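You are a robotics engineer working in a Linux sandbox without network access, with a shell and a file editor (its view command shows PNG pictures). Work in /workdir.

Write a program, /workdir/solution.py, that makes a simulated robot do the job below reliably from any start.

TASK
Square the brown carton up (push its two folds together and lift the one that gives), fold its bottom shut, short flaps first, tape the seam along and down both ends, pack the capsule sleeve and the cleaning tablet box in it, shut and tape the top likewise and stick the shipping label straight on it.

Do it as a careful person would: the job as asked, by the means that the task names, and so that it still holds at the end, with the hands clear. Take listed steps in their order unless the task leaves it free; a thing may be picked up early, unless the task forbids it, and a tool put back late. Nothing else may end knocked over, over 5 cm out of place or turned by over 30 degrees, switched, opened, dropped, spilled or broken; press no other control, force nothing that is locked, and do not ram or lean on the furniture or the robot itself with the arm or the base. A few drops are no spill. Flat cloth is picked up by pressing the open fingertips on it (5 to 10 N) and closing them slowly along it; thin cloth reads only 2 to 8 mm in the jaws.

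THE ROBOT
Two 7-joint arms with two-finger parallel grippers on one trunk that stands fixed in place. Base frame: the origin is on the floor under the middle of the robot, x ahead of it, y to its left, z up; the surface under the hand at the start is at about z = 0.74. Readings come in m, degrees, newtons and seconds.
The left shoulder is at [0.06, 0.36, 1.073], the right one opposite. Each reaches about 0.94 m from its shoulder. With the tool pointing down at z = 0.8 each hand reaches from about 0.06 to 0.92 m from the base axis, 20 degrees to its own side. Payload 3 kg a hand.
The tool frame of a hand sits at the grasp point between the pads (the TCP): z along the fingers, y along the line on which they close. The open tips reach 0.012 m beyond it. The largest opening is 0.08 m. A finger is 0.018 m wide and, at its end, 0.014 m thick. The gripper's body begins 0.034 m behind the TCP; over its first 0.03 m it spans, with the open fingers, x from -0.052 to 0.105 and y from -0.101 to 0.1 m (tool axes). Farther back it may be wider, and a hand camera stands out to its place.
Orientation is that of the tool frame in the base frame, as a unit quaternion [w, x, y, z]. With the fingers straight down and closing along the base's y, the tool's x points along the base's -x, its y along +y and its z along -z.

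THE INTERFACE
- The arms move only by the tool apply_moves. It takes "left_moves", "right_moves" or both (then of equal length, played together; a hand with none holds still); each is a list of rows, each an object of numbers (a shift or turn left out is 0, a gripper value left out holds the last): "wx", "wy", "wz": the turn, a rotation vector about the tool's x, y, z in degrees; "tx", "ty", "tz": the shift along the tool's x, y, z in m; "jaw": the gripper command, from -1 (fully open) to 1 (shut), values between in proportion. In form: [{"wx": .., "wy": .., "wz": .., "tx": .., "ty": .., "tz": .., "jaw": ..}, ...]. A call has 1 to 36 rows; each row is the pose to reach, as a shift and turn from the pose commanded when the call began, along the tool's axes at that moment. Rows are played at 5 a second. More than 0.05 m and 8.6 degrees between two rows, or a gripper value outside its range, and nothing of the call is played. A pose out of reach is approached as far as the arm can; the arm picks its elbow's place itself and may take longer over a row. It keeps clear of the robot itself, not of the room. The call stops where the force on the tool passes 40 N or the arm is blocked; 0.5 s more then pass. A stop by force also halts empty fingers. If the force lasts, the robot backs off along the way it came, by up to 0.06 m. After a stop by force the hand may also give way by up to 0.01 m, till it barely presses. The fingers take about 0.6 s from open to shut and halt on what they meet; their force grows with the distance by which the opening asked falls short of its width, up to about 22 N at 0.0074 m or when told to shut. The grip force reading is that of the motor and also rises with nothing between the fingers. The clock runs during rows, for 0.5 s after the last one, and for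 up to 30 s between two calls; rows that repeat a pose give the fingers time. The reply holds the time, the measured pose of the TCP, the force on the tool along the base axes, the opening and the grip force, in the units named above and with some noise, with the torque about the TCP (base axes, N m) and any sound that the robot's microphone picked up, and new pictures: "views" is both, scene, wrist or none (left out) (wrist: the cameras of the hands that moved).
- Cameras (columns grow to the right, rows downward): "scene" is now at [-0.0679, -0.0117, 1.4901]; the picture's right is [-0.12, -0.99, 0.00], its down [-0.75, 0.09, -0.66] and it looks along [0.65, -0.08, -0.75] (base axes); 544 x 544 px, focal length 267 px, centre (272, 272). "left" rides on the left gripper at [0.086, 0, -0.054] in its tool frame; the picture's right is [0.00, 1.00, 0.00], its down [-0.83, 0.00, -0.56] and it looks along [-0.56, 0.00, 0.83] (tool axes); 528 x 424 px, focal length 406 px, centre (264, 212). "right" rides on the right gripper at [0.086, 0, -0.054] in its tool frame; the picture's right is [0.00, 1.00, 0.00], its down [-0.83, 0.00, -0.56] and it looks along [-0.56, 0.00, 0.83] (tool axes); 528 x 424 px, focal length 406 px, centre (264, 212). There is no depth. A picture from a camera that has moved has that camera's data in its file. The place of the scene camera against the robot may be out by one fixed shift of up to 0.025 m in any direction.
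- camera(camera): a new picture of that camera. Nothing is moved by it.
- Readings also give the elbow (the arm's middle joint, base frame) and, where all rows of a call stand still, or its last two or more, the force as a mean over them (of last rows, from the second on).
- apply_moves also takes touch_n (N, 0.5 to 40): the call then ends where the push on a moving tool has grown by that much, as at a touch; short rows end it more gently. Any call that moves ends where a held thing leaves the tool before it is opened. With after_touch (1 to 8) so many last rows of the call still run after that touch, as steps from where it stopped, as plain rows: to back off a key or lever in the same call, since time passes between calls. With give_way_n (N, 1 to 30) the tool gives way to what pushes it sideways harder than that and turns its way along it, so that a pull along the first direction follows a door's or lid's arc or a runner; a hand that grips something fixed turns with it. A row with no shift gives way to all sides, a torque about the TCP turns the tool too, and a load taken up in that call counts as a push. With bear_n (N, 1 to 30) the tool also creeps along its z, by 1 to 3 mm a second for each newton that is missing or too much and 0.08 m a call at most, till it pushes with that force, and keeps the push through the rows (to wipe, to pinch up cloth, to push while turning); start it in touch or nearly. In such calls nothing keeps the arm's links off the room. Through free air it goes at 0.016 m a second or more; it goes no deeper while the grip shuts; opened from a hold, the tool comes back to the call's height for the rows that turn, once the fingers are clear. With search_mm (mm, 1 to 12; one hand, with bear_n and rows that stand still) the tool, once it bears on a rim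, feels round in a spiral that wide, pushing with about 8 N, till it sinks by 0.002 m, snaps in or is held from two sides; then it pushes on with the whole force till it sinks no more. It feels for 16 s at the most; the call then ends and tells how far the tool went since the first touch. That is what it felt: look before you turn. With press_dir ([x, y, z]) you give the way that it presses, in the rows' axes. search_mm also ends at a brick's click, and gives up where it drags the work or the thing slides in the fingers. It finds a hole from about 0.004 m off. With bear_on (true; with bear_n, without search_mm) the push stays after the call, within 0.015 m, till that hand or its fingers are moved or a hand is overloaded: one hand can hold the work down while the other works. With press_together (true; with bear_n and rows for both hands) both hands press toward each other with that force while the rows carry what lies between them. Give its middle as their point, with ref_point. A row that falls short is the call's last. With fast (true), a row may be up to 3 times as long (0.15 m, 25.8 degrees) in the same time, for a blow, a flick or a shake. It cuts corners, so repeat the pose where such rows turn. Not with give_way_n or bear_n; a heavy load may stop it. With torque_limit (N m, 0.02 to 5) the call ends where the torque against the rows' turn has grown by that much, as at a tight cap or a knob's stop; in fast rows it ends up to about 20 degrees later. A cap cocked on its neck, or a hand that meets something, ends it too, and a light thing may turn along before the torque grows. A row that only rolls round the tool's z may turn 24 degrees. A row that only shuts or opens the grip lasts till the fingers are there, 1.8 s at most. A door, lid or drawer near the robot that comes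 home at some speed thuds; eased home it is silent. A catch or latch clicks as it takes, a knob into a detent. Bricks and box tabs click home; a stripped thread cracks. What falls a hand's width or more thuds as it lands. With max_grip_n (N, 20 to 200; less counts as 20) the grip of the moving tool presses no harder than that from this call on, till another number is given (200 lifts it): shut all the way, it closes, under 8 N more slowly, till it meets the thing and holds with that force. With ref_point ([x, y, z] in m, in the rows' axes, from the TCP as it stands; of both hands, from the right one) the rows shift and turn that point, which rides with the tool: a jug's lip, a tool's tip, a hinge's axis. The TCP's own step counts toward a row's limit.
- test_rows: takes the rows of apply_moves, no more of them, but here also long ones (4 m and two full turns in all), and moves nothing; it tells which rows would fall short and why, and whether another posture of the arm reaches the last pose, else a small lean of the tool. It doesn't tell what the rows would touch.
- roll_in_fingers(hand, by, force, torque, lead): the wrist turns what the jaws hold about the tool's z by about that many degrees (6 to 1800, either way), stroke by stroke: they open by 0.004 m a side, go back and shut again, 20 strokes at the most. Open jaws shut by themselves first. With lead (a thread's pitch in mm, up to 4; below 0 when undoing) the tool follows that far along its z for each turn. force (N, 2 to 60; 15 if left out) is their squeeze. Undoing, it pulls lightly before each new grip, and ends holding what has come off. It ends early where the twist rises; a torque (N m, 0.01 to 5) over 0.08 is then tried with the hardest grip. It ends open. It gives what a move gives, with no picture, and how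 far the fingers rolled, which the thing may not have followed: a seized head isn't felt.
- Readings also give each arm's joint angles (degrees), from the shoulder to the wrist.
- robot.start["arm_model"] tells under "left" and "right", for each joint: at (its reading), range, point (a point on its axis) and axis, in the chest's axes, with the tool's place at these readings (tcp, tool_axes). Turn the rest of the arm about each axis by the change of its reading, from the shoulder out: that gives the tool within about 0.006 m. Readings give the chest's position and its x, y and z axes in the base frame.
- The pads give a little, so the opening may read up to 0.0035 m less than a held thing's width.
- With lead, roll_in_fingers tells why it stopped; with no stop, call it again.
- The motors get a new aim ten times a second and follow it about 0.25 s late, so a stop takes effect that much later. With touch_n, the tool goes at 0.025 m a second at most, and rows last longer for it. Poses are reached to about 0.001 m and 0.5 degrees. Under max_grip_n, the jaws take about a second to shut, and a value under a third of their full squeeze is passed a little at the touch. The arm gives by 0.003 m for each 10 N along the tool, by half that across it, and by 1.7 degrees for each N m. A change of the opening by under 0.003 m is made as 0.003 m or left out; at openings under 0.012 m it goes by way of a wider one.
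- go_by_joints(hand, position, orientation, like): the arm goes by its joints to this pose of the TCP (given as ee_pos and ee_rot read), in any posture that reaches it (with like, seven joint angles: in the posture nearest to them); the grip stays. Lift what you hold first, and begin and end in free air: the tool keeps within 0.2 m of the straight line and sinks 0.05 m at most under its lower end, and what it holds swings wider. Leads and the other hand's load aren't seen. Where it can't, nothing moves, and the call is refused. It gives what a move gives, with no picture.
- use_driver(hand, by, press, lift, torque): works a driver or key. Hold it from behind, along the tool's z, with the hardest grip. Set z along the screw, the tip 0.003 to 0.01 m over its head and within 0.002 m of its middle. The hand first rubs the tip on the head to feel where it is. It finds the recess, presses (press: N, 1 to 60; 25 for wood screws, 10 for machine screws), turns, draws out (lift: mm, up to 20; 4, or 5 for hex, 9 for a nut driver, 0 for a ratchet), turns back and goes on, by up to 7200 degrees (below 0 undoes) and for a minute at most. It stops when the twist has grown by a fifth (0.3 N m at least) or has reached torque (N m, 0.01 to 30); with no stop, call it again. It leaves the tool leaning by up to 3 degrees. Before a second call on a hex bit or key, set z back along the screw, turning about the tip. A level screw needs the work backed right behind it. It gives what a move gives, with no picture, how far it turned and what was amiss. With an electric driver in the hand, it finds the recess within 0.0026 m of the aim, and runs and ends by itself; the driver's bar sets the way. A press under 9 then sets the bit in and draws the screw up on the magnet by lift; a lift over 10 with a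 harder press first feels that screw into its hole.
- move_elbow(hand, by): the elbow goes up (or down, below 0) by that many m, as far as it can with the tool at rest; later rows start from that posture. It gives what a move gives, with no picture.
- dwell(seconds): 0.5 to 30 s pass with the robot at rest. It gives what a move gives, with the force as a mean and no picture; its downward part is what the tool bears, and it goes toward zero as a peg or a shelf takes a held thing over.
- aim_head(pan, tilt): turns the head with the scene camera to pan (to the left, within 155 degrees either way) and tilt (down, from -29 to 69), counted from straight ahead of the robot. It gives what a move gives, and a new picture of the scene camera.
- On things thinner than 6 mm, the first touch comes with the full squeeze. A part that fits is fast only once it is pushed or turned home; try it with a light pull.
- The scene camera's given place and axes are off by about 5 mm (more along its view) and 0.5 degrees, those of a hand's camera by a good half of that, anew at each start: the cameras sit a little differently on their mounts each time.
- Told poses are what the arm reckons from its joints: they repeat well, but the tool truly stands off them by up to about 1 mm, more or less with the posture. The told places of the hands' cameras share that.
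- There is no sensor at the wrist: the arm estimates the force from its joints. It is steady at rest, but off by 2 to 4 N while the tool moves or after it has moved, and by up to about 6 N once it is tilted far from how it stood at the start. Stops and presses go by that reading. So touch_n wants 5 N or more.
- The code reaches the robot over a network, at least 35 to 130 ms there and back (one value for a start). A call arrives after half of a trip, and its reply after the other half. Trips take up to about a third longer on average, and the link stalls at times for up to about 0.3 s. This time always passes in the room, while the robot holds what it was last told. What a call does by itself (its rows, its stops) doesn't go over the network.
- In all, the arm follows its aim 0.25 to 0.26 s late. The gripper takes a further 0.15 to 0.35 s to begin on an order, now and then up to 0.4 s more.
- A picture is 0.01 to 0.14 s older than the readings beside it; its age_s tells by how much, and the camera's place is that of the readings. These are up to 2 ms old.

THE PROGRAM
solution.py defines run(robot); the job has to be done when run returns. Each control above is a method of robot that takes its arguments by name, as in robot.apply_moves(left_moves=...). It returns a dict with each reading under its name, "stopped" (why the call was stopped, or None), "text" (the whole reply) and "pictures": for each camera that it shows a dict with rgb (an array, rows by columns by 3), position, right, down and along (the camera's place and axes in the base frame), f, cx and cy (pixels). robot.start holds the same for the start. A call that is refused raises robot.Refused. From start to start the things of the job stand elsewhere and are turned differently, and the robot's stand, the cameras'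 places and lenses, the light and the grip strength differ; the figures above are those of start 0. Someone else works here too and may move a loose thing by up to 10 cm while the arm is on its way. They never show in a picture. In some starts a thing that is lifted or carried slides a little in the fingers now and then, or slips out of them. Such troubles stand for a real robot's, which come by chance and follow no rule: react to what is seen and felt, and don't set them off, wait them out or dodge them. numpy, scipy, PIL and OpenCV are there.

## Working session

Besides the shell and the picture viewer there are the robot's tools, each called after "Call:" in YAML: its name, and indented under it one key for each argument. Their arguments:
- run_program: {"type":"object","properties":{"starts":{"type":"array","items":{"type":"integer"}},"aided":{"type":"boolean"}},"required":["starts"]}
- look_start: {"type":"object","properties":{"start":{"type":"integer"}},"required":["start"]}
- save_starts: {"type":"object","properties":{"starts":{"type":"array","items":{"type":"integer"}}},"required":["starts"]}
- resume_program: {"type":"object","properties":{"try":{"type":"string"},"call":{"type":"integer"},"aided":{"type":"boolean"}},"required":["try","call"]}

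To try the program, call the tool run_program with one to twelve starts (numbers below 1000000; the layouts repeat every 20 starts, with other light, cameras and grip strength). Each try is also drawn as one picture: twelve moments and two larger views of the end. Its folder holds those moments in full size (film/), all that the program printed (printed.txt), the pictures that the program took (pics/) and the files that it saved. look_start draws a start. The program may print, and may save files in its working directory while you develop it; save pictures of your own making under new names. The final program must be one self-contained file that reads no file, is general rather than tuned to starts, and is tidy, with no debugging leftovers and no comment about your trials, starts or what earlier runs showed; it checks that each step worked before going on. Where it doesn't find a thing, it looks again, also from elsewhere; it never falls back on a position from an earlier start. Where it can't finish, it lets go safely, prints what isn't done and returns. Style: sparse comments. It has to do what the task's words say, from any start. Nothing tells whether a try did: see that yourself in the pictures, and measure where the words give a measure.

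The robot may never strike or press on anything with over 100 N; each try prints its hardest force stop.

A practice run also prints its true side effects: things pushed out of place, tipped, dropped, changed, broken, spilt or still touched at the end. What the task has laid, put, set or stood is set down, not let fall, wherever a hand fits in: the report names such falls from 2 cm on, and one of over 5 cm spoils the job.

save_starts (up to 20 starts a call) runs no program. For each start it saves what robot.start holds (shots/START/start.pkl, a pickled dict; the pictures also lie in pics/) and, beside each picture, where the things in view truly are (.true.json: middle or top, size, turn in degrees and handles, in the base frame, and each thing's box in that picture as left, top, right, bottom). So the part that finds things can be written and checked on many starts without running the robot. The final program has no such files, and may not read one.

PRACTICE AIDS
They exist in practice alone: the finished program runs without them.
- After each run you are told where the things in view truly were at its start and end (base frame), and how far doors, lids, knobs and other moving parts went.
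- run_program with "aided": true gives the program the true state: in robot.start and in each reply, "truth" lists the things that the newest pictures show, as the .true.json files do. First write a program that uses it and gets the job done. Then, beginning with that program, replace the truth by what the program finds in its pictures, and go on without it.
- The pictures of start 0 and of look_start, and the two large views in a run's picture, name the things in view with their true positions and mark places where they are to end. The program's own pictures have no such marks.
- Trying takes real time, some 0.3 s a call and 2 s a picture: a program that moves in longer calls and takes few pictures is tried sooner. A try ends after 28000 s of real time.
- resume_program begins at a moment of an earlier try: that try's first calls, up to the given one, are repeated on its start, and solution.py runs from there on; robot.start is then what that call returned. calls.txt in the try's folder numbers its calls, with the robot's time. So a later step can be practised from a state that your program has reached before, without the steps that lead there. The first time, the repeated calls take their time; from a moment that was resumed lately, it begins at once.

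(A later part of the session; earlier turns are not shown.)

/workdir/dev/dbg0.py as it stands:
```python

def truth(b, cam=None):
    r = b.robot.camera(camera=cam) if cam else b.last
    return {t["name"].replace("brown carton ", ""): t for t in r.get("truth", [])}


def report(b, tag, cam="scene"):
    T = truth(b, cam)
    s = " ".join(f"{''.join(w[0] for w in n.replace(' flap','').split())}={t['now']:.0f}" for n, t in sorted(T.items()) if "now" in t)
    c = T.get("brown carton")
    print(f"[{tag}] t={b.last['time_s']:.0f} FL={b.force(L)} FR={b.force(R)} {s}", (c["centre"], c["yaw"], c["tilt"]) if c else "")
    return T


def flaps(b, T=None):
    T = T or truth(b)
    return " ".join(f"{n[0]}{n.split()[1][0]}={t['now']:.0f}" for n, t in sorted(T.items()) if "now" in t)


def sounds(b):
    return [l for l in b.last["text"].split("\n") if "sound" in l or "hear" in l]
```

Call:
resume_program:
  try: "050_start14"
  call: 70
  aided: true

```text
start 14: the program ran to its end; ended at 238 s after 19 calls; force stops 0; side effects: tape gun is still touched; picture: runs/052_start14/film.png
truly, at the start (base frame, m): capsule sleeve middle [0.65, -0.02, 0.76], turned -87.0 degrees; brown carton inside top [0.4, -0.05, 0.813], turned -90.0 degrees; cleaning tablet box middle [0.61, -0.207, 0.757], turned 77.0 degrees; shipping label middle [0.595, 0.21, 0.815], turned -90.0 degrees; long dark post middle [0.615, 0.405, 0.832], turned -90.0 degrees; label feeder middle [0.621, 0.21, 0.777], turned -90.0 degrees; long dark post middle [0.615, 0.455, 0.832], turned -90.0 degrees; short pale post middle [0.615, 0.505, 0.818], turned -90.0 degrees; brown carton back top flap middle [0.531, -0.19, 0.751], turned to 0.0 degrees (shut 90.0, open 0.0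); post rack middle [0.615, 0.48, 0.758], turned -90.0 degrees; brown carton back wall middle [0.445, -0.19, 0.751], turned to 178.0 degrees (shut 90.0, open 0.0); short pale post middle [0.615, 0.555, 0.818], turned -90.0 degrees; red tape gun middle [0.509, -0.426, 0.769], turned 10.0 degrees; brown carton back bottom flap middle [0.359, -0.19, 0.751], turned to 0.0 degrees (shut 90.0, open 0.0); brown carton front top flap middle [0.531, -0.05, 0.742], turned to 0.0 degrees (shut 90.0, open 0.0); brown carton left top flap middle [0.527, -0.02, 0.748], turned to 0.0 degrees (shut 90.0, open 0.0)
truly, at the end (base frame, m): brown carton middle [0.346, -0.133, 0.861], turned -102.0 degrees; capsule sleeve middle [0.65, -0.02, 0.76], turned -87.0 degrees; brown carton inside top [0.416, -0.148, 0.906], turned -102.0 degrees; cleaning tablet box middle [0.61, -0.207, 0.757], turned 77.0 degrees; red tape gun middle [0.455, 0.042, 1.058], turned -99.0 degrees; brown carton left wall middle [0.437, -0.048, 0.861], turned to 90.1 degrees (shut 90.0, open 0.0); brown carton left bottom flap middle [0.43, -0.083, 0.907], turned to 91.6 degrees (shut 90.0, open 0.0); brown carton left top flap middle [0.437, -0.048, 0.779], turned to -0.0 degrees (shut 90.0, open 0.0); brown carton front bottom flap middle [0.381, -0.14, 0.912], turned to 90.4 degrees (shut 90.0, open 0.0); brown carton front top flap middle [0.347, -0.133, 0.775], turned to 1.4 degrees (shut 90.0, open 0.0); brown carton back bottom flap middle [0.452, -0.155, 0.912], turned to 90.4 degrees (shut 90.0, open 0.0); brown carton right bottom flap middle [0.403, -0.212, 0.907], turned to 91.7 degrees (shut 90.0, open 0.0); label feeder middle [0.621, 0.21, 0.777], turned -90.0 degrees
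truly, parts that move: brown carton back top flap turns from 90 (shut) to 0 (open) degrees: 0 at the start, 0 to 0 on the way, 0 at the end; brown carton back wall turns from 90 (shut) to 0 (open) degrees: 178 at the start, 89.9 to 178 on the way, 89.9 at the end; brown carton back bottom flap turns from 90 (shut) to 0 (open) degrees: 0 at the start, 0 to 90.4 on the way, 90.4 at the end; brown carton front top flap turns from 90 (shut) to 0 (open) degrees: 0 at the start, 0 to 2.3 on the way, 1.4 at the end; brown carton left top flap turns from 90 (shut) to 0 (open) degrees: 0 at the start, 0 to 0 on the way, -0 at the end; brown carton front bottom flap turns from 90 (shut) to 0 (open) degrees: 52.4 at the start, 52.4 to 90.4 on the way, 90.4 at the end; brown carton left wall turns from 90 (shut) to 0 (open) degrees: 90.1 at the start, 90.1 to 90.1 on the way, 90.1 at the end; brown carton left bottom flap turns from 90 (shut) to 0 (open) degrees: 91.6 at the start, 91.6 to 91.6 on the way, 91.6 at the end
0.008 [2. 5. 1.] 0.57 [ -0.6 116.1 -50.1] sag 0.1 yaw 0.4 h []
0.004 [2. 6. 1.] 0.82 [ -0.4 113.9 -49.9] sag 0.9 yaw 0.6 h ['heard: rip']
0.0 [0. 6. 2.] 0.72 [ -0.  110.3 -50. ] sag -0.0 yaw 1.8  []
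-0.04 [1. 5. 2.] 0.63 [  0.4 109.8 -40.5] sag 0.1 yaw 1.8 h []
-0.03 [2. 6. 0.] 0.53 [  1.3 109.7 -30.9] sag 0.3 yaw 1.9 h ['heard: rip']
-0.02 [ 1.  5. -1.] 0.69 [  1.3 109.5 -20.7] sag 0.2 yaw 1.9 h []
-0.01 [2. 5. 1.] 0.77 [  1.4 109.4  -9.9] sag 0.3 yaw 2.0 h ['heard: rip']
0 [1. 3. 2.] 0.76 [  0.3 108.9   0.2] sag 0.1 yaw 2.0 h []
0.003 [0. 2. 2.] 0.36 [  0.8 107.3   3.7] sag 0.0 yaw 1.8 h []
0.006 [-1.  2.  4.] 0.16 [  1.1 104.9   6.3] sag -0.0 yaw 2.4  []
0.009 [-0.  2.  1.] 0.22 [  0.7 105.    8.6] sag 0.3 yaw 1.2 h []
0.005 [1. 5. 3.] 0.49 [ -0.  103.4  10.3] sag 0.4 yaw 1.0 h ['heard: rip']
0.01 [0. 7. 8.] 0.84 [ -0.2 101.2  11.2] sag -0.0 yaw 1.5  []
0.02 [ 1.  8. 13.] 0.91 [-0.9 93.4 12.8] sag 0.4 yaw 3.5 h []
0.03 [-1.  8. 15.] 0.98 [-1.6 84.2 13.6] sag -0.5 yaw 6.1  []
```

```bash
cd /workdir; cp runs/052_start14/pics/*left.png pics/a.png
```

```text
(no output)
```

View /workdir/pics/a.png

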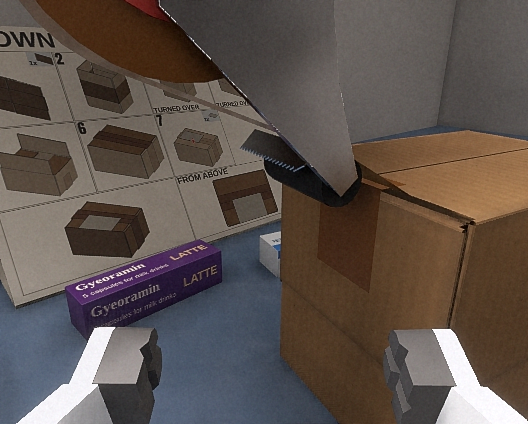

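```bash
cd /workdir; cat b.sh; cat dev/lib0.py; cat dev/arm.py
```

```text
#!/bin/bash
/workdir/mk.sh lib0.py arm.py dbg0.py dbg1.py ops.py ${1:-e1.py}
import numpy as np
import cv2
from scipy.spatial.transform import Rotation as Rot, Slerp

np.set_printoptions(precision=4, suppress=True, linewidth=160)
X, Y, Z = np.eye(3)
L, R = "left", "right"


def V(*a):
    return np.array(a, float)


def unit(v):
    v = np.asarray(v, float)
    return v / np.linalg.norm(v)


def rot(axis, deg):
    return Rot.from_rotvec(unit(axis) * np.radians(deg)).as_matrix()


def frame(z, x=None, y=None):
    z = unit(z)
    if x is not None:
        x = unit(x - z * np.dot(x, z))
        y = np.cross(z, x)
    else:
        y = unit(y - z * np.dot(y, z))
        x = np.cross(y, z)
    return np.column_stack([x, y, z])


def down(yaw=0.0):
    return rot(Z, yaw) @ np.diag([-1.0, 1.0, -1.0])


def angle_between(a, b):
    return np.degrees(Rot.from_matrix(a.T @ b).magnitude())


def to_quat(m):
    x, y, z, w = Rot.from_matrix(m).as_quat()
    return [float(w), float(x), float(y), float(z)]


def from_quat(q):
    return Rot.from_quat([q[1], q[2], q[3], q[0]]).as_matrix()


def jaw_for(gap):
    return float(np.clip(1 - gap / 0.04, -1, 1))


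class Bot:
    def __init__(self, robot):
        self.robot = robot
        self.cmd = {}
        self.take(robot.start)
        for h in (L, R):
            self.cmd[h] = (self.pos(h), self.rot(h))

    def take(self, reply):
        self.last = reply
        return reply

    def pos(self, h):
        return np.array(self.last[h + "_ee_pos"], float)

    def rot(self, h):
        return from_quat(self.last[h + "_ee_rot"])

    def force(self, h):
        return np.array(self.last[h + "_contact_force"], float)

    def gap(self, h):
        return float(self.last[h + "_finger_gap"])

    def joints(self, h):
        return np.array(self.last[h + "_joint angles"], float)

    def rows(self, h, poses):
        p0, r0 = self.cmd[h]
        out = []
        for p, r, jaw in poses:
            t = r0.T @ (p - p0)
            w = np.degrees(Rot.from_matrix(r0.T @ r).as_rotvec())
            row = dict(zip(("tx", "ty", "tz", "wx", "wy", "wz"), map(float, (*t, *w))))
            if jaw is not None:
                row["jaw"] = jaw
            out.append(row)
        return out

    def play(self, paths, **opts):
        n = max(len(v) for v in paths.values())
        paths = {h: list(v) + [v[-1]] * (n - len(v)) for h, v in paths.items()}
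        for i in range(0, n, 36):
            args = {h + "_moves": self.rows(h, v[i:i + 36]) for h, v in paths.items()}
            reply = self.take(self.robot.apply_moves(**args, **opts))
            for h, v in paths.items():
                p, r, _ = v[i:i + 36][-1]
                self.cmd[h] = (p, r)
                if reply["stopped"] or np.linalg.norm(self.pos(h) - p) > 0.012 or angle_between(self.rot(h), r) > 5:
                    self.cmd[h] = (self.pos(h), self.rot(h))
            if reply["stopped"]:
                print("STOP", reply["stopped"][:90])
                break
        return reply

    def line(self, a, b, step=0.04, turn=8.0, jaw=None, n=1):
        n = max(n, int(np.ceil(np.linalg.norm(b[0] - a[0]) / step)), int(np.ceil(angle_between(a[1], b[1]) / turn)))
        s = Slerp([0, 1], Rot.from_matrix([a[1], b[1]]))
        return [(a[0] + (b[0] - a[0]) * k / n, s(k / n).as_matrix(), jaw) for k in range(1, n + 1)]

    def route(self, h, *poses, step=0.04, turn=8.0, gap=None):
        at, out = self.cmd[h], []
        for p, r in poses:
            to = (np.array(at[0] if p is None else p, float), at[1] if r is None else r)
            out += self.line(at, to, step, turn, None if gap is None else jaw_for(gap))
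            at = to
        return out

    def go(self, h, p=None, r=None, step=0.04, turn=8.0, gap=None, **opts):
        return self.play({h: self.route(h, (p, r), step=step, turn=turn, gap=gap)}, **opts)

    def sync(self, *hands):
        for h in hands:
            self.cmd[h] = (self.pos(h), self.rot(h))

    def glide(self, h, *poses, speed=0.04, gap=None):
        path = self.route(h, *poses, step=speed, gap=gap)
        a, (p, r, jaw) = (path[-2] if len(path) > 1 else self.cmd[h]), path[-1]
        s = Slerp([0, 1], Rot.from_matrix([a[1], r]))
        return path[:-1] + [(a[0] + (p - a[0]) * k, s(k).as_matrix(), jaw) for k in (0.6, 0.9, 1.0)]

    def move(self, h, *poses, speed=0.04, gap=None, **opts):
        self.sync(h)
        return self.play({h: self.glide(h, *poses, speed=speed, gap=gap)}, **opts)

    def move2(self, left, right, speed=0.04, gaps=(None, None), **opts):
        self.sync(L, R)
        return self.play({L: self.glide(L, *left, speed=speed, gap=gaps[0]), R: self.glide(R, *right, speed=speed, gap=gaps[1])}, **opts)

    def picture(self, cam):
        return self.robot.camera(camera=cam)["pictures"][cam]


CAM_AT = V(0.086, 0, -0.054)
CAM_AXES = np.column_stack([V(0, 1, 0), V(-0.8264, 0, -0.5631), V(-0.5631, 0, 0.8264)])


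def view_pose(eye, target, up):
    along = unit(np.asarray(target) - eye)
    c = frame(along, y=-np.asarray(up, float))
    r = c @ CAM_AXES.T
    return eye - r @ CAM_AT, r


def by_joints(b, h, p, r, like):
    b.take(b.robot.go_by_joints(hand=h, position=[float(v) for v in p], orientation=to_quat(r), like=[float(v) for v in like]))
    b.cmd[h] = (np.array(p, float), r)
    if b.last["stopped"]:
        print("STOP", b.last["stopped"][:90])
        b.sync(h)


def turn_matrix(axis, angle):
    x, y, z = axis
    k = np.array([[0, -z, y], [z, 0, -x], [-y, x, 0]])
    return np.eye(3) + np.sin(angle) * k + (1 - np.cos(angle)) * k @ k


class Arm:
    """Kinematics, to choose postures that keep the elbow up and the joints off their limits."""

    def __init__(self, model, chest):
        self.q0 = np.radians(model["at"])
        self.low, self.high = np.radians(model["range"]).T
        self.points = np.array(model["point"]) + chest
        self.axes = np.array([unit(a) for a in model["axis"]])
        self.tcp = np.array(model["tcp"]) + chest
        self.tool = Rot.from_matrix(np.array(model["tool_axes"]).T).as_matrix()

    def forward(self, q):
        r, t, points, axes = np.eye(3), np.zeros(3), [], []
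        for point, axis, angle in zip(self.points, self.axes, q - self.q0):
            points.append(r @ point + t)
            axes.append(r @ axis)
            m = turn_matrix(axes[-1], angle)
            r, t = m @ r, m @ (t - points[-1]) + points[-1]
        p, points, axes = r @ self.tcp + t, np.array(points), np.array(axes)
        return p, r @ self.tool, points, np.vstack([np.cross(axes, p - points).T, 0.3 * axes.T])

    def solve(self, p, r, q, rounds):
        for _ in range(rounds):
            at, tool, points, jac = self.forward(q)
            miss = np.r_[p - at, 0.3 * Rot.from_matrix(r @ tool.T).as_rotvec()]
            if np.linalg.norm(miss) < 2e-4:
                break
            dq = jac.T @ np.linalg.solve(jac @ jac.T + 1e-4 * np.eye(6), miss)
            q = np.clip(q + dq * min(1, 0.4 / abs(dq).max()), self.low, self.high)
        return q, np.linalg.norm(miss), points, jac

    def follow(self, poses, q):
        """The least distance from a joint limit along the poses, in degrees, and the last posture."""
        least = 180.0
        for p, r in poses:
            q, miss, _, _ = self.solve(p, r, q, 15)
            least = min(least, np.degrees(np.minimum(q - self.low, self.high - q)).min() - 1000 * miss)
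        return least, q

    def natural(self, p, r):
        """The posture with the elbow up and the wrist not turned over."""
        rated = []
        for twist in (0, 70, -70):
            for roll in (-150, -45, 60):
                q = np.radians([20, 10, 0, 130, twist, 60, roll])
                for _ in range(3):
                    q[2] = 0
                    q, miss, _, _ = self.solve(p, r, q, 20)
                cost = 1000 * miss + abs(q[2]) + abs(q[0]) / 2 + max(0, abs(q[4]) - 1.8) + max(0, -q[5]) / 2
                rated.append((cost - min(np.minimum(q - self.low, self.high - q).min(), 0.4), list(q)))
        return np.array(min(rated)[1])
```

```bash
cd /workdir; cat dev/dbg0.py dev/dbg1.py | cut -c1-260; cat dev/ops.py; cat dev/e1.py
```

```text
def truth(b, cam=None):
    r = b.robot.camera(camera=cam) if cam else b.last
    return {t["name"].replace("brown carton ", ""): t for t in r.get("truth", [])}


def report(b, tag, cam="scene"):
    T = truth(b, cam)
    s = " ".join(f"{''.join(w[0] for w in n.replace(' flap','').split())}={t['now']:.0f}" for n, t in sorted(T.items()) if "now" in t)
    c = T.get("brown carton")
    print(f"[{tag}] t={b.last['time_s']:.0f} FL={b.force(L)} FR={b.force(R)} {s}", (c["centre"], c["yaw"], c["tilt"]) if c else "")
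    return T


def flaps(b, T=None):
    T = T or truth(b)
    return " ".join(f"{n[0]}{n.split()[1][0]}={t['now']:.0f}" for n, t in sorted(T.items()) if "now" in t)


def sounds(b):
    return [l for l in b.last["text"].split("\n") if "sound" in l or "hear" in l]


MODEL = {'left': {'at': [29.04, -2.77, 5.62, 129.9, 0.35, 52.86, 34.46], 'range': [[-164.0, 164.0], [-99.0, 99.0], [-164.0, 164.0], [6.0, 174.0], [-164.0, 164.0], [-33.0, 179.0], [-209.0, 119.0]], 'point': [[0.06, 0.36, 0.0], [0.06, 0.36, 0.0], [0.0467, 0.3674
ARM = {h: Arm(MODEL[h], V(0, 0, 1.073)) for h in (L, R)}


def dense(poses, step=0.06, turn=15):
    out = [poses[0]]
    for a, c in zip(poses, poses[1:]):
        out += [q[:2] for q in Bot.line(None, a, c, step, turn)]
    return out


def enter(b, h, poses, gap=None):
    """Go to poses[0] in a posture that suits all of poses."""
    b.sync(h)
    arm = ARM[h]
    like = arm.natural(*poses[0])
    way, q = arm.follow(dense([b.cmd[h], poses[0]]), np.radians(b.joints(h)))
    now, best = (arm.follow(dense(list(poses)), v)[0] for v in (q, like))
    if way > 2 and now > min(15, best - 3) and abs(q - like).max() < 0.7:
        print("enter", h, "rows %.0f %.0f" % (way, now))
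        b.move(h, poses[0], gap=gap)
    else:
        print("enter", h, "joints %.0f > %.0f %.0f" % (best, now, way), np.degrees(like).round())
        by_joints(b, h, *poses[0], np.degrees(like))


def locate(b):
    T = truth(b, "scene")
    for a, c, turn in (("left", "right", 0), ("back", "front", 90)):
        for end in ("bottom", "top"):
            if f"{a} {end} flap" in T and f"{c} {end} flap" in T:
                p, q = (np.array(T[f"{n} {end} flap"]["pivot"]) for n in (a, c))
                yaw = np.degrees(np.arctan2(*(p - q)[1::-1])) - 90 + turn
                yaw = (yaw + 90) % 180 - 90
                print("locate", (p + q) / 2, "%.1f" % yaw, flaps(b))
                return (p + q)[:2] / 2, yaw
    raise SystemExit("not seen")


def carton_truth(b, T=None):
    """centre, H axis (to the top), pitch"""
    T = T or truth(b)
    for side in ("left", "right", "back", "front"):
        if f"{side} top flap" in T and f"{side} bottom flap" in T:
            a, c = np.array(T[f"{side} top flap"]["pivot"]), np.array(T[f"{side} bottom flap"]["pivot"])
            ax = unit(a - c)
            return side, ((a + c) / 2).round(3), ax.round(2), round(float(np.degrees(np.arctan2(-ax[2], ax[0]))))
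    return None


def gun_truth(b, T=None):
    """handle and centre in the tool frame, as sag (deg) and shift (mm) from the nominal grip"""
    t = (T or truth(b)).get("red tape gun")
    if not t:
        return None
    g = b.rot(R) @ down(0).T
    h, c = (g.T @ (np.array(v) - b.pos(R)) for v in (t["handles"][0], t["centre"]))
    d = c - h
    return "sag %.1f yaw %.1f handle %s" % (np.degrees(np.arctan2(-d[2], d[0])), np.degrees(np.arctan2(d[1], d[0])) - 10.3, (h * 1000).round())

TABLE = 0.74
SIDE = {L: 1, R: -1}
HALF = V(0.0735, 0.1035, 0.0528)
UPSIDE_DOWN, LYING, UPRIGHT = TABLE + 0.121, TABLE + 0.0735, TABLE + 0.053
GRIP = V(0.05, 0, 0)
ROLLER = V(0.235, -0.033, 0)
HOLD = rot(Y, -17.5) @ down(0)
HOME = {L: (V(0.40, 0.27, 1.10), down(0)), R: (V(0.42, -0.40, 1.10), down(0))}


def ramp(x, a, b):
    return float(np.clip((x - a) / (b - a), 0, 1))


def ease(k):
    return k * k * (3 - 2 * k)


def steps(a, b, size):
    return np.linspace(a, b, int(np.ceil(abs(b - a) / size)) + 1)[1:]


def touch(at, r, toward, gap=0.0, finger=0):
    """Pose whose leading fingertip corner, edge or face, seen along `toward`, lies at `at`."""
    corners = np.array([r @ V(x, side * (gap / 2 + y), 0.012) for x in (-0.009, 0.009) for y in (0, 0.014)
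                        for side in (-1, 1) if side * finger >= 0])
    depth = corners @ toward
    weight = np.exp((depth - depth.max()) / 0.0007)
    lead = weight @ corners / weight.sum()
    return at - lead - toward * (depth.max() - lead @ toward), r


def both(b, f, ks, **opts):
    return b.play({h: [(*f(h, k), None) for k in ks] for h in (L, R)}, **opts)


def shifted(pose, by):
    return pose[0] + by, pose[1]


def flap_pose(hinge, inward, theta, r, d=0.04, off=0.0, gap=0.0, finger=0):
    a = np.radians(theta)
    n = np.sin(a) * Z - np.cos(a) * inward
    return touch(hinge + d * (np.cos(a) * Z + np.sin(a) * inward) + (0.00175 + off) * n, r, -n, gap, finger)


def clamp_pose(h, at, turn, half):
    s = SIDE[h]
    r = turn @ rot(X, s * 28) @ frame(-s * Y, x=Z) @ rot(X, -10 * s)
    return touch(at + turn @ (s * half * Y), r, turn @ (-s * Y))


def flip(b, c0, yaw0, c1, yaw1, off, rho=-30, squeeze=0.002):
    def pose(h, k, lift=0, half=HALF[1] - squeeze, up=0):
        yaw = rot(Z, yaw0 + (yaw1 - yaw0) * k)
        c = c0 + (c1 - c0) * k
        c = c + Z * lift * (TABLE + 0.16 - c[2])
        return clamp_pose(h, c + yaw @ rot(Y, 90 * k) @ off + up * Z, yaw @ rot(Y, rho + 90 * k), half)
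    for h in (L, R):
        enter(b, h, [pose(h, 0, half=0.15, up=0.14), pose(h, 0, half=0.12), pose(h, 0, 1), pose(h, 0.5, 1), pose(h, 1, 1), pose(h, 1)], gap=0)
    b.move2([pose(L, 0, half=0.122)], [pose(R, 0, half=0.122)], gaps=(0, 0))
    f = {h: b.force(h) for h in (L, R)}
    def st(tag):
        print(tag, (b.force(L) - f[L]).round(), (b.force(R) - f[R]).round(), carton_truth(b))
    both(b, lambda h, x: pose(h, 0, half=x), [0.116, 0.111, 0.107, 0.105, 0.1035, 0.1035 - squeeze, 0.1035 - squeeze])
    st("squeezed")
    both(b, lambda h, k: pose(h, 0, ease(k)), steps(0, 1, 1 / 6))
    both(b, lambda h, k: pose(h, ease(k), 1), steps(0, 1, 1 / 24))
    st("turned")
    both(b, lambda h, k: pose(h, 1, 1 - ease(k)), steps(0, 1, 1 / 8))
    st("down")
    both(b, lambda h, x: pose(h, 1, half=x), [0.104, 0.107, 0.115, 0.125])
    both(b, lambda h, u: pose(h, 1, half=0.125 + u / 3, up=u), [0.03, 0.06, 0.09, 0.12])


def short_flaps(b, c, yaw, limit):
    K = rot(Z, yaw)
    def pose(h, a, off=0):
        s = SIDE[h]
        r = K @ rot(X, -s * np.interp(a, (0, 90, 135), (35, 25, 20))) @ down(0)
        return flap_pose(c + K @ V(-0.008, s * 0.102, 0.0465), K @ (-s * Y), a, r, 0.038, off, 0.08, -s)
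    for h in (L, R):
        enter(b, h, [shifted(pose(h, 0, 0.03), 0.08 * Z), pose(h, 0), pose(h, 90), pose(h, 135)], gap=0.08)
    b.move2([pose(L, 0, 0.015)], [pose(R, 0, 0.015)], gaps=(0.08, 0.08))
    both(b, lambda h, o: pose(h, 0, o), [0.01, 0.005, 0.002, 0])
    f = {h: b.force(h) for h in (L, R)}
    both(b, pose, steps(0, limit, 5))
    print("short", (b.force(L) - f[L]).round(), (b.force(R) - f[R]).round(), flaps(b))
    b.take(b.robot.dwell(seconds=25))
    both(b, pose, steps(limit, 65, 5))
    b.move2(*([shifted(b.cmd[h], K @ V(0, SIDE[h] * 0.05, 0.13))] for h in (L, R)))


def long_flaps(b, c, yaw, start=0):
    K = rot(Z, yaw)
    def pose(h, a, off=0):
        s = -SIDE[h]
        r = K @ rot(Y, s * 30) @ down(90 + 90 * s)
        return flap_pose(c + K @ V(s * 0.072, 0, 0.051), K @ (-s * X), a, r, np.interp(a, (40, 70), (0.058, 0.042)), off, 0.06)
    for h in (R, L):
        enter(b, h, [shifted(pose(h, start, 0.03), 0.08 * Z), pose(h, start), pose(h, 90)], gap=0.06)
    b.move2([pose(L, start, 0.015)], [pose(R, start, 0.015)], gaps=(0.06, 0.06))
    both(b, lambda h, o: pose(h, start, o), [0.01, 0.005, 0.002, 0])
    f = {h: b.force(h) for h in (L, R)}
    for a0, a1 in ((start, 25), (25, 35), (35, 60), (60, 92)):
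        both(b, pose, steps(a0, a1, 4))
        print("long", a1, (b.force(L) - f[L]).round(), (b.force(R) - f[R]).round(), flaps(b))
    b.take(b.robot.dwell(seconds=15))
    both(b, pose, steps(92, 40, 5))
    b.move2(*([shifted(b.cmd[h], K @ V(-SIDE[h] * 0.03, 0, 0.1))] for h in (L, R)))


def gun_hand(at, t, phi):
    a = np.radians(phi)
    x, y = np.cos(a) * t + np.sin(a) * Z, np.sin(a) * t - np.cos(a) * Z
    g = np.column_stack([x, y, np.cross(x, y)])
    return at + g @ (GRIP - ROLLER), g @ HOLD


def gun_truth(b, T=None):
    t = (T or truth(b)).get("red tape gun")
    if not t:
        return None
    g = b.rot(R) @ HOLD.T
    h, c = (g.T @ (np.array(v) - b.pos(R)) for v in (t["handles"][0], t["centre"]))
    d = c - h
    return "sag %.1f yaw %.1f handle %s" % (np.degrees(np.arctan2(-d[2], d[0])), np.degrees(np.arctan2(d[1], d[0])) - 10.3, (h * 1000).round())


def pick_gun(b, at, yaw):
    p, r = at + rot(Z, yaw) @ GRIP, rot(Z, yaw) @ HOLD
    enter(b, R, [(p + V(0.05, 0, 0.2), r), (p + 0.05 * Z, r), (p, r)], gap=0.05)
    b.move(R, (p + 0.05 * Z, r), gap=0.05)
    b.move(R, (p, r), speed=0.02)
    b.play({R: [(p, r, 1.0)] * 6})
    print("grip", b.gap(R), b.joints(R), gun_truth(b))
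    b.move(R, (p + 0.03 * Z, r), (p + V(0.05, 0, 0.24), r))


def put_gun(b, at, yaw):
    p, r = at + rot(Z, yaw) @ GRIP, rot(Z, yaw) @ HOLD
    b.move(R, (p + V(0.05, 0, 0.24), r), (p + 0.03 * Z, r))
    b.move(R, (p, r), speed=0.01)
    b.play({R: [(p, r, jaw_for(0.05))] * 5})
    b.move(R, (p + 0.05 * Z, r), (p + V(0.05, 0, 0.24), r))


def hold_pose(top, K, along, up=0):
    return touch(top + K @ V(0, along, up), K @ rot(Z, -45) @ rot(Y, -28) @ down(0), -Z, 0.06)


def hold_flaps(b, c, yaw):
    K, top = rot(Z, yaw), c + HALF[2] * Z
    b.move(L, shifted(b.cmd[L], 0.03 * Z), gap=0.06)
    by_joints(b, L, *hold_pose(top, K, -0.065, 0.12), [52, 15, 3, 131, 5, 0, -8])
    b.move(L, hold_pose(top, K, -0.065, 0.05), gap=0.06)
    f = b.force(L)
    b.go(L, *hold_pose(top, K, -0.065, -0.0035), step=0.004)
    print("hold", (b.force(L) - f).round(), b.joints(L), flaps(b))


def tape(b, c, yaw):
    K, top = rot(Z, yaw), c + HALF[2] * Z
    t = -K @ Y
    A, B = top - HALF[1] * t, top + HALF[1] * t
    def gun(at, phi=-85):
        return (*gun_hand(at, t, phi), None)
    def st(tag):
        T = truth(b)
        g = b.rot(R) @ HOLD.T
        roller = b.pos(R) + g @ (ROLLER - GRIP) - top
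        print(tag, (K.T @ (b.force(R) - f0)).round(), "%.2f" % ((np.array(b.last["right_ft_torque"]) - m0) @ K @ X), (K.T @ roller * 1000).round(1), flaps(b)[:6], (T.get("back bottom flap") or {}).get("pivot"), (gun_truth(b) or "")[:17], sounds(b))
    r = K @ rot(Y, 48) @ HOLD
    b.move(R, (top + K @ V(0.125, -0.28, 0.2), r), (top + K @ V(0.125, 0.17, 0.2), r), gun(A - 0.045 * t + 0.03 * Z)[:2], gun(A - 0.035 * t - 0.05 * Z)[:2])
    b.move(R, gun(A - 0.022 * t - 0.05 * Z)[:2], speed=0.005)
    f0, m0 = b.force(R), np.array(b.last["right_ft_torque"])
    print(b.joints(R))
    o = 0.006
    b.go(R, *gun(A - o * t - 0.05 * Z)[:2], step=0.002)
    st(o)
    b.play({R: [gun(A - o * t + z * Z) for z in steps(-0.05, 0, 0.005)]})
    st("up")
    b.play({R: [gun(A - o * np.cos(a) * t + 0.012 * np.sin(a) * Z) for a in np.radians(steps(0, 90, 15))] + [gun(A + s * t + np.interp(s, (0.004, 0.014), (0.012, 0.009)) * Z) for s in steps(0, 0.03, 0.003)]})
    st("on top")
    if "snap" in b.last["text"] or abs((b.force(R) - f0) @ t) > 8:
        raise SystemExit
    b.go(L, *hold_pose(top, K, -0.065, 0.02), step=0.005)
    st("left up")
    b.move(L, shifted(hold_pose(top, K, -0.05, 0.04), K @ V(-0.11, 0, 0)))
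    print(b.joints(L))
    for s0, s1 in ((0.03, 0.1), (0.1, 0.2)):
        b.play({R: [gun(A + s * t + 0.009 * Z, np.interp(s, (0.04, 0.19), (-85, -141))) for s in steps(s0, s1, 0.006)]})
        st(s1)
    b.move(L, hold_pose(top, K, 0.04, 0.04), hold_pose(top, K, 0.04, 0.008))
    b.go(L, *hold_pose(top, K, 0.04, -0.003), step=0.004)
    print(b.joints(L), b.joints(R), b.force(L))
    b.play({R: [gun(B + 0.009 * np.cos(a) * Z + o * np.sin(a) * t, -141) for a in np.radians(steps(-15, 90, 15))]})
    st("edge")
    for z0, z1 in ((0, -0.025), (-0.025, -0.052)):
        b.play({R: [gun(B + o * t + z * Z, -141) for z in steps(z0, z1, 0.005)]})
        st(z1)
    b.go(R, *gun(B + 0.016 * t - 0.052 * Z, -141)[:2], step=0.004)
    st("off")
    b.go(R, *gun(B + 0.018 * t - 0.075 * Z, -141)[:2], step=0.004)
    st("lower")
    for phi in (-135, -130, -125, -120, -115, -110):
        b.go(R, *gun(B + 0.018 * t - 0.075 * Z, phi)[:2], step=0.004, turn=2.5)
        st(phi)
        if "snap" in b.last["text"]:
            break
    b.move(R, gun(B + 0.05 * t - 0.06 * Z, phi)[:2], gun(B + 0.06 * t + 0.05 * Z, -100)[:2], speed=0.02)
    st("away")
    b.move(L, hold_pose(top, K, 0.04, 0.05), HOME[L])


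def square_poses(fold, yaw, a, push=0.0, press=0.003):
    """Both hands when the end walls have risen by a degrees; fold is the left fold, on the table."""
    K, s = rot(Z, yaw), np.radians(a)
    shift = -0.06 * ramp(a, 30, 75)
    tilt = 7 + 23 * ramp(a, 30, 70)
    r = K @ rot(X, -tilt) @ down(-90)
    guard = max(0, 0.012 - 0.08 / np.tan(np.radians(np.clip(a, 1, 105)))) + 0.1 * ramp(a, 105, 130)
    up = 0.001 + 0.018 * np.sin(np.radians(tilt)) + 0.003 * ramp(a, 15, 30) + 0.12 * ramp(a, 105, 130)
    left = fold + K @ V(0, shift + guard, up) - r @ V(-0.009, 0, 0.012), r
    tilt = 10 - 5 * ramp(a, 55, 85) - 5 * ramp(a, 100, 120)
    r = K @ rot(X, tilt) @ down(0)
    along = -0.2 - 0.14 * np.cos(s) + shift + push + (0.002 - push) * ramp(a, 5, 30)
    up = 0.0031 + 0.14 * np.sin(s) + (0.004 - 0.046 * np.sin(np.radians(tilt)) - press) * ramp(a, 70, 95)
    return {L: left, R: (fold + K @ V(0, along, up) - r @ V(0, -0.023, 0.012), r)}


def square(b, fold, yaw):
    K = rot(Z, yaw)
    def state(tag):
        T = truth(b)
        print(tag, "%.1f" % (180 - (T.get("back wall") or {}).get("now", 0)), (b.force(L) - f[L]).round(), (b.force(R) - f[R]).round(), (T.get("front bottom flap") or {}).get("pivot"))
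    start = square_poses(fold, yaw, 2)
    out = {h: shifted(start[h], K @ V(0, SIDE[h] * 0.012, 0)) for h in (L, R)}
    for h, gap in ((L, 0), (R, 0.046)):
        enter(b, h, [shifted(out[h], 0.1 * Z), out[h]] + [square_poses(fold, yaw, a)[h] for a in (45, 90)], gap=gap)
    b.move2([shifted(out[L], 0.012 * Z)], [shifted(out[R], 0.012 * Z)], gaps=(0, 0.046))
    b.move2([out[L]], [out[R]], speed=0.005)
    f = {h: b.force(h) for h in (L, R)}
    b.go(L, *start[L], step=0.004)
    for push in steps(-0.003, 0.03, 0.003):
        b.go(R, *square_poses(fold, yaw, 2, push)[R], step=0.004)
        if (b.force(R) - f[R]) @ K @ Y < -18:
            break
    state(push)
    last = 2
    for a in (20, 45, 70, 82, 92, 105, 120, 131):
        both(b, lambda h, k: square_poses(fold, yaw, k, push)[h], steps(last, a, 4))
        last = a
        state(a)
    b.take(b.robot.dwell(seconds=25))
    b.play({R: [(*square_poses(fold, yaw, a, push, 0.001)[R], None) for a in steps(131, 92, 4)]})
    state("back")
    b.go(R, b.cmd[R][0] + K @ V(0, -0.012, 0.008), step=0.002)
    b.move(R, shifted(b.cmd[R], K @ V(0, -0.03, 0.1)))
    state("free")

def run(robot):
    b = Bot(robot)
    b.cmd[L] = shifted(b.cmd[L], -0.0033 * Z)
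    K = rot(Z, -11.6)
    top = V(0.428, -0.0905, 0.9138)
    t = -K @ Y
    A, B = top - HALF[1] * t, top + HALF[1] * t
    def gun(at, phi=-85):
        return (*gun_hand(at, t, phi), None)
    def st(tag):
        g = b.rot(R) @ HOLD.T
        roller = b.pos(R) + g @ (ROLLER - GRIP) - top
        print(tag, (K.T @ (b.force(R) - f0)).round(), "%.2f" % ((np.array(b.last["right_ft_torque"]) - m0) @ K @ X), (K.T @ roller * 1000).round(1), (gun_truth(b) or "")[:17], sounds(b))
    f0, m0 = b.force(R), np.array(b.last["right_ft_torque"])
    o = 0.0
    for k in (0.008, 0.004, o):
        b.go(R, *gun(A - k * t - 0.05 * Z)[:2], step=0.002)
        st(k)
    for z in (-0.04, -0.03, -0.02, -0.01, 0, 0.003, 0.006, 0.009):
        b.go(R, *gun(A - o * t + z * Z)[:2], step=0.004)
        st(z)
    for s in (0.005, 0.01, 0.02, 0.03):
        b.go(R, *gun(A + s * t + 0.009 * Z)[:2], step=0.004)
        st(s)
    b.go(L, b.cmd[L][0] + 0.02 * Z, step=0.005)
    b.move(L, shifted(hold_pose(top, K, -0.05, 0.04), K @ V(-0.11, 0, 0)))
    b.move(L, view_pose(top + K @ V(-0.16, 0.19, 0.06), top + K @ V(0, 0.1, -0.01), Z))
    b.picture(L)
```

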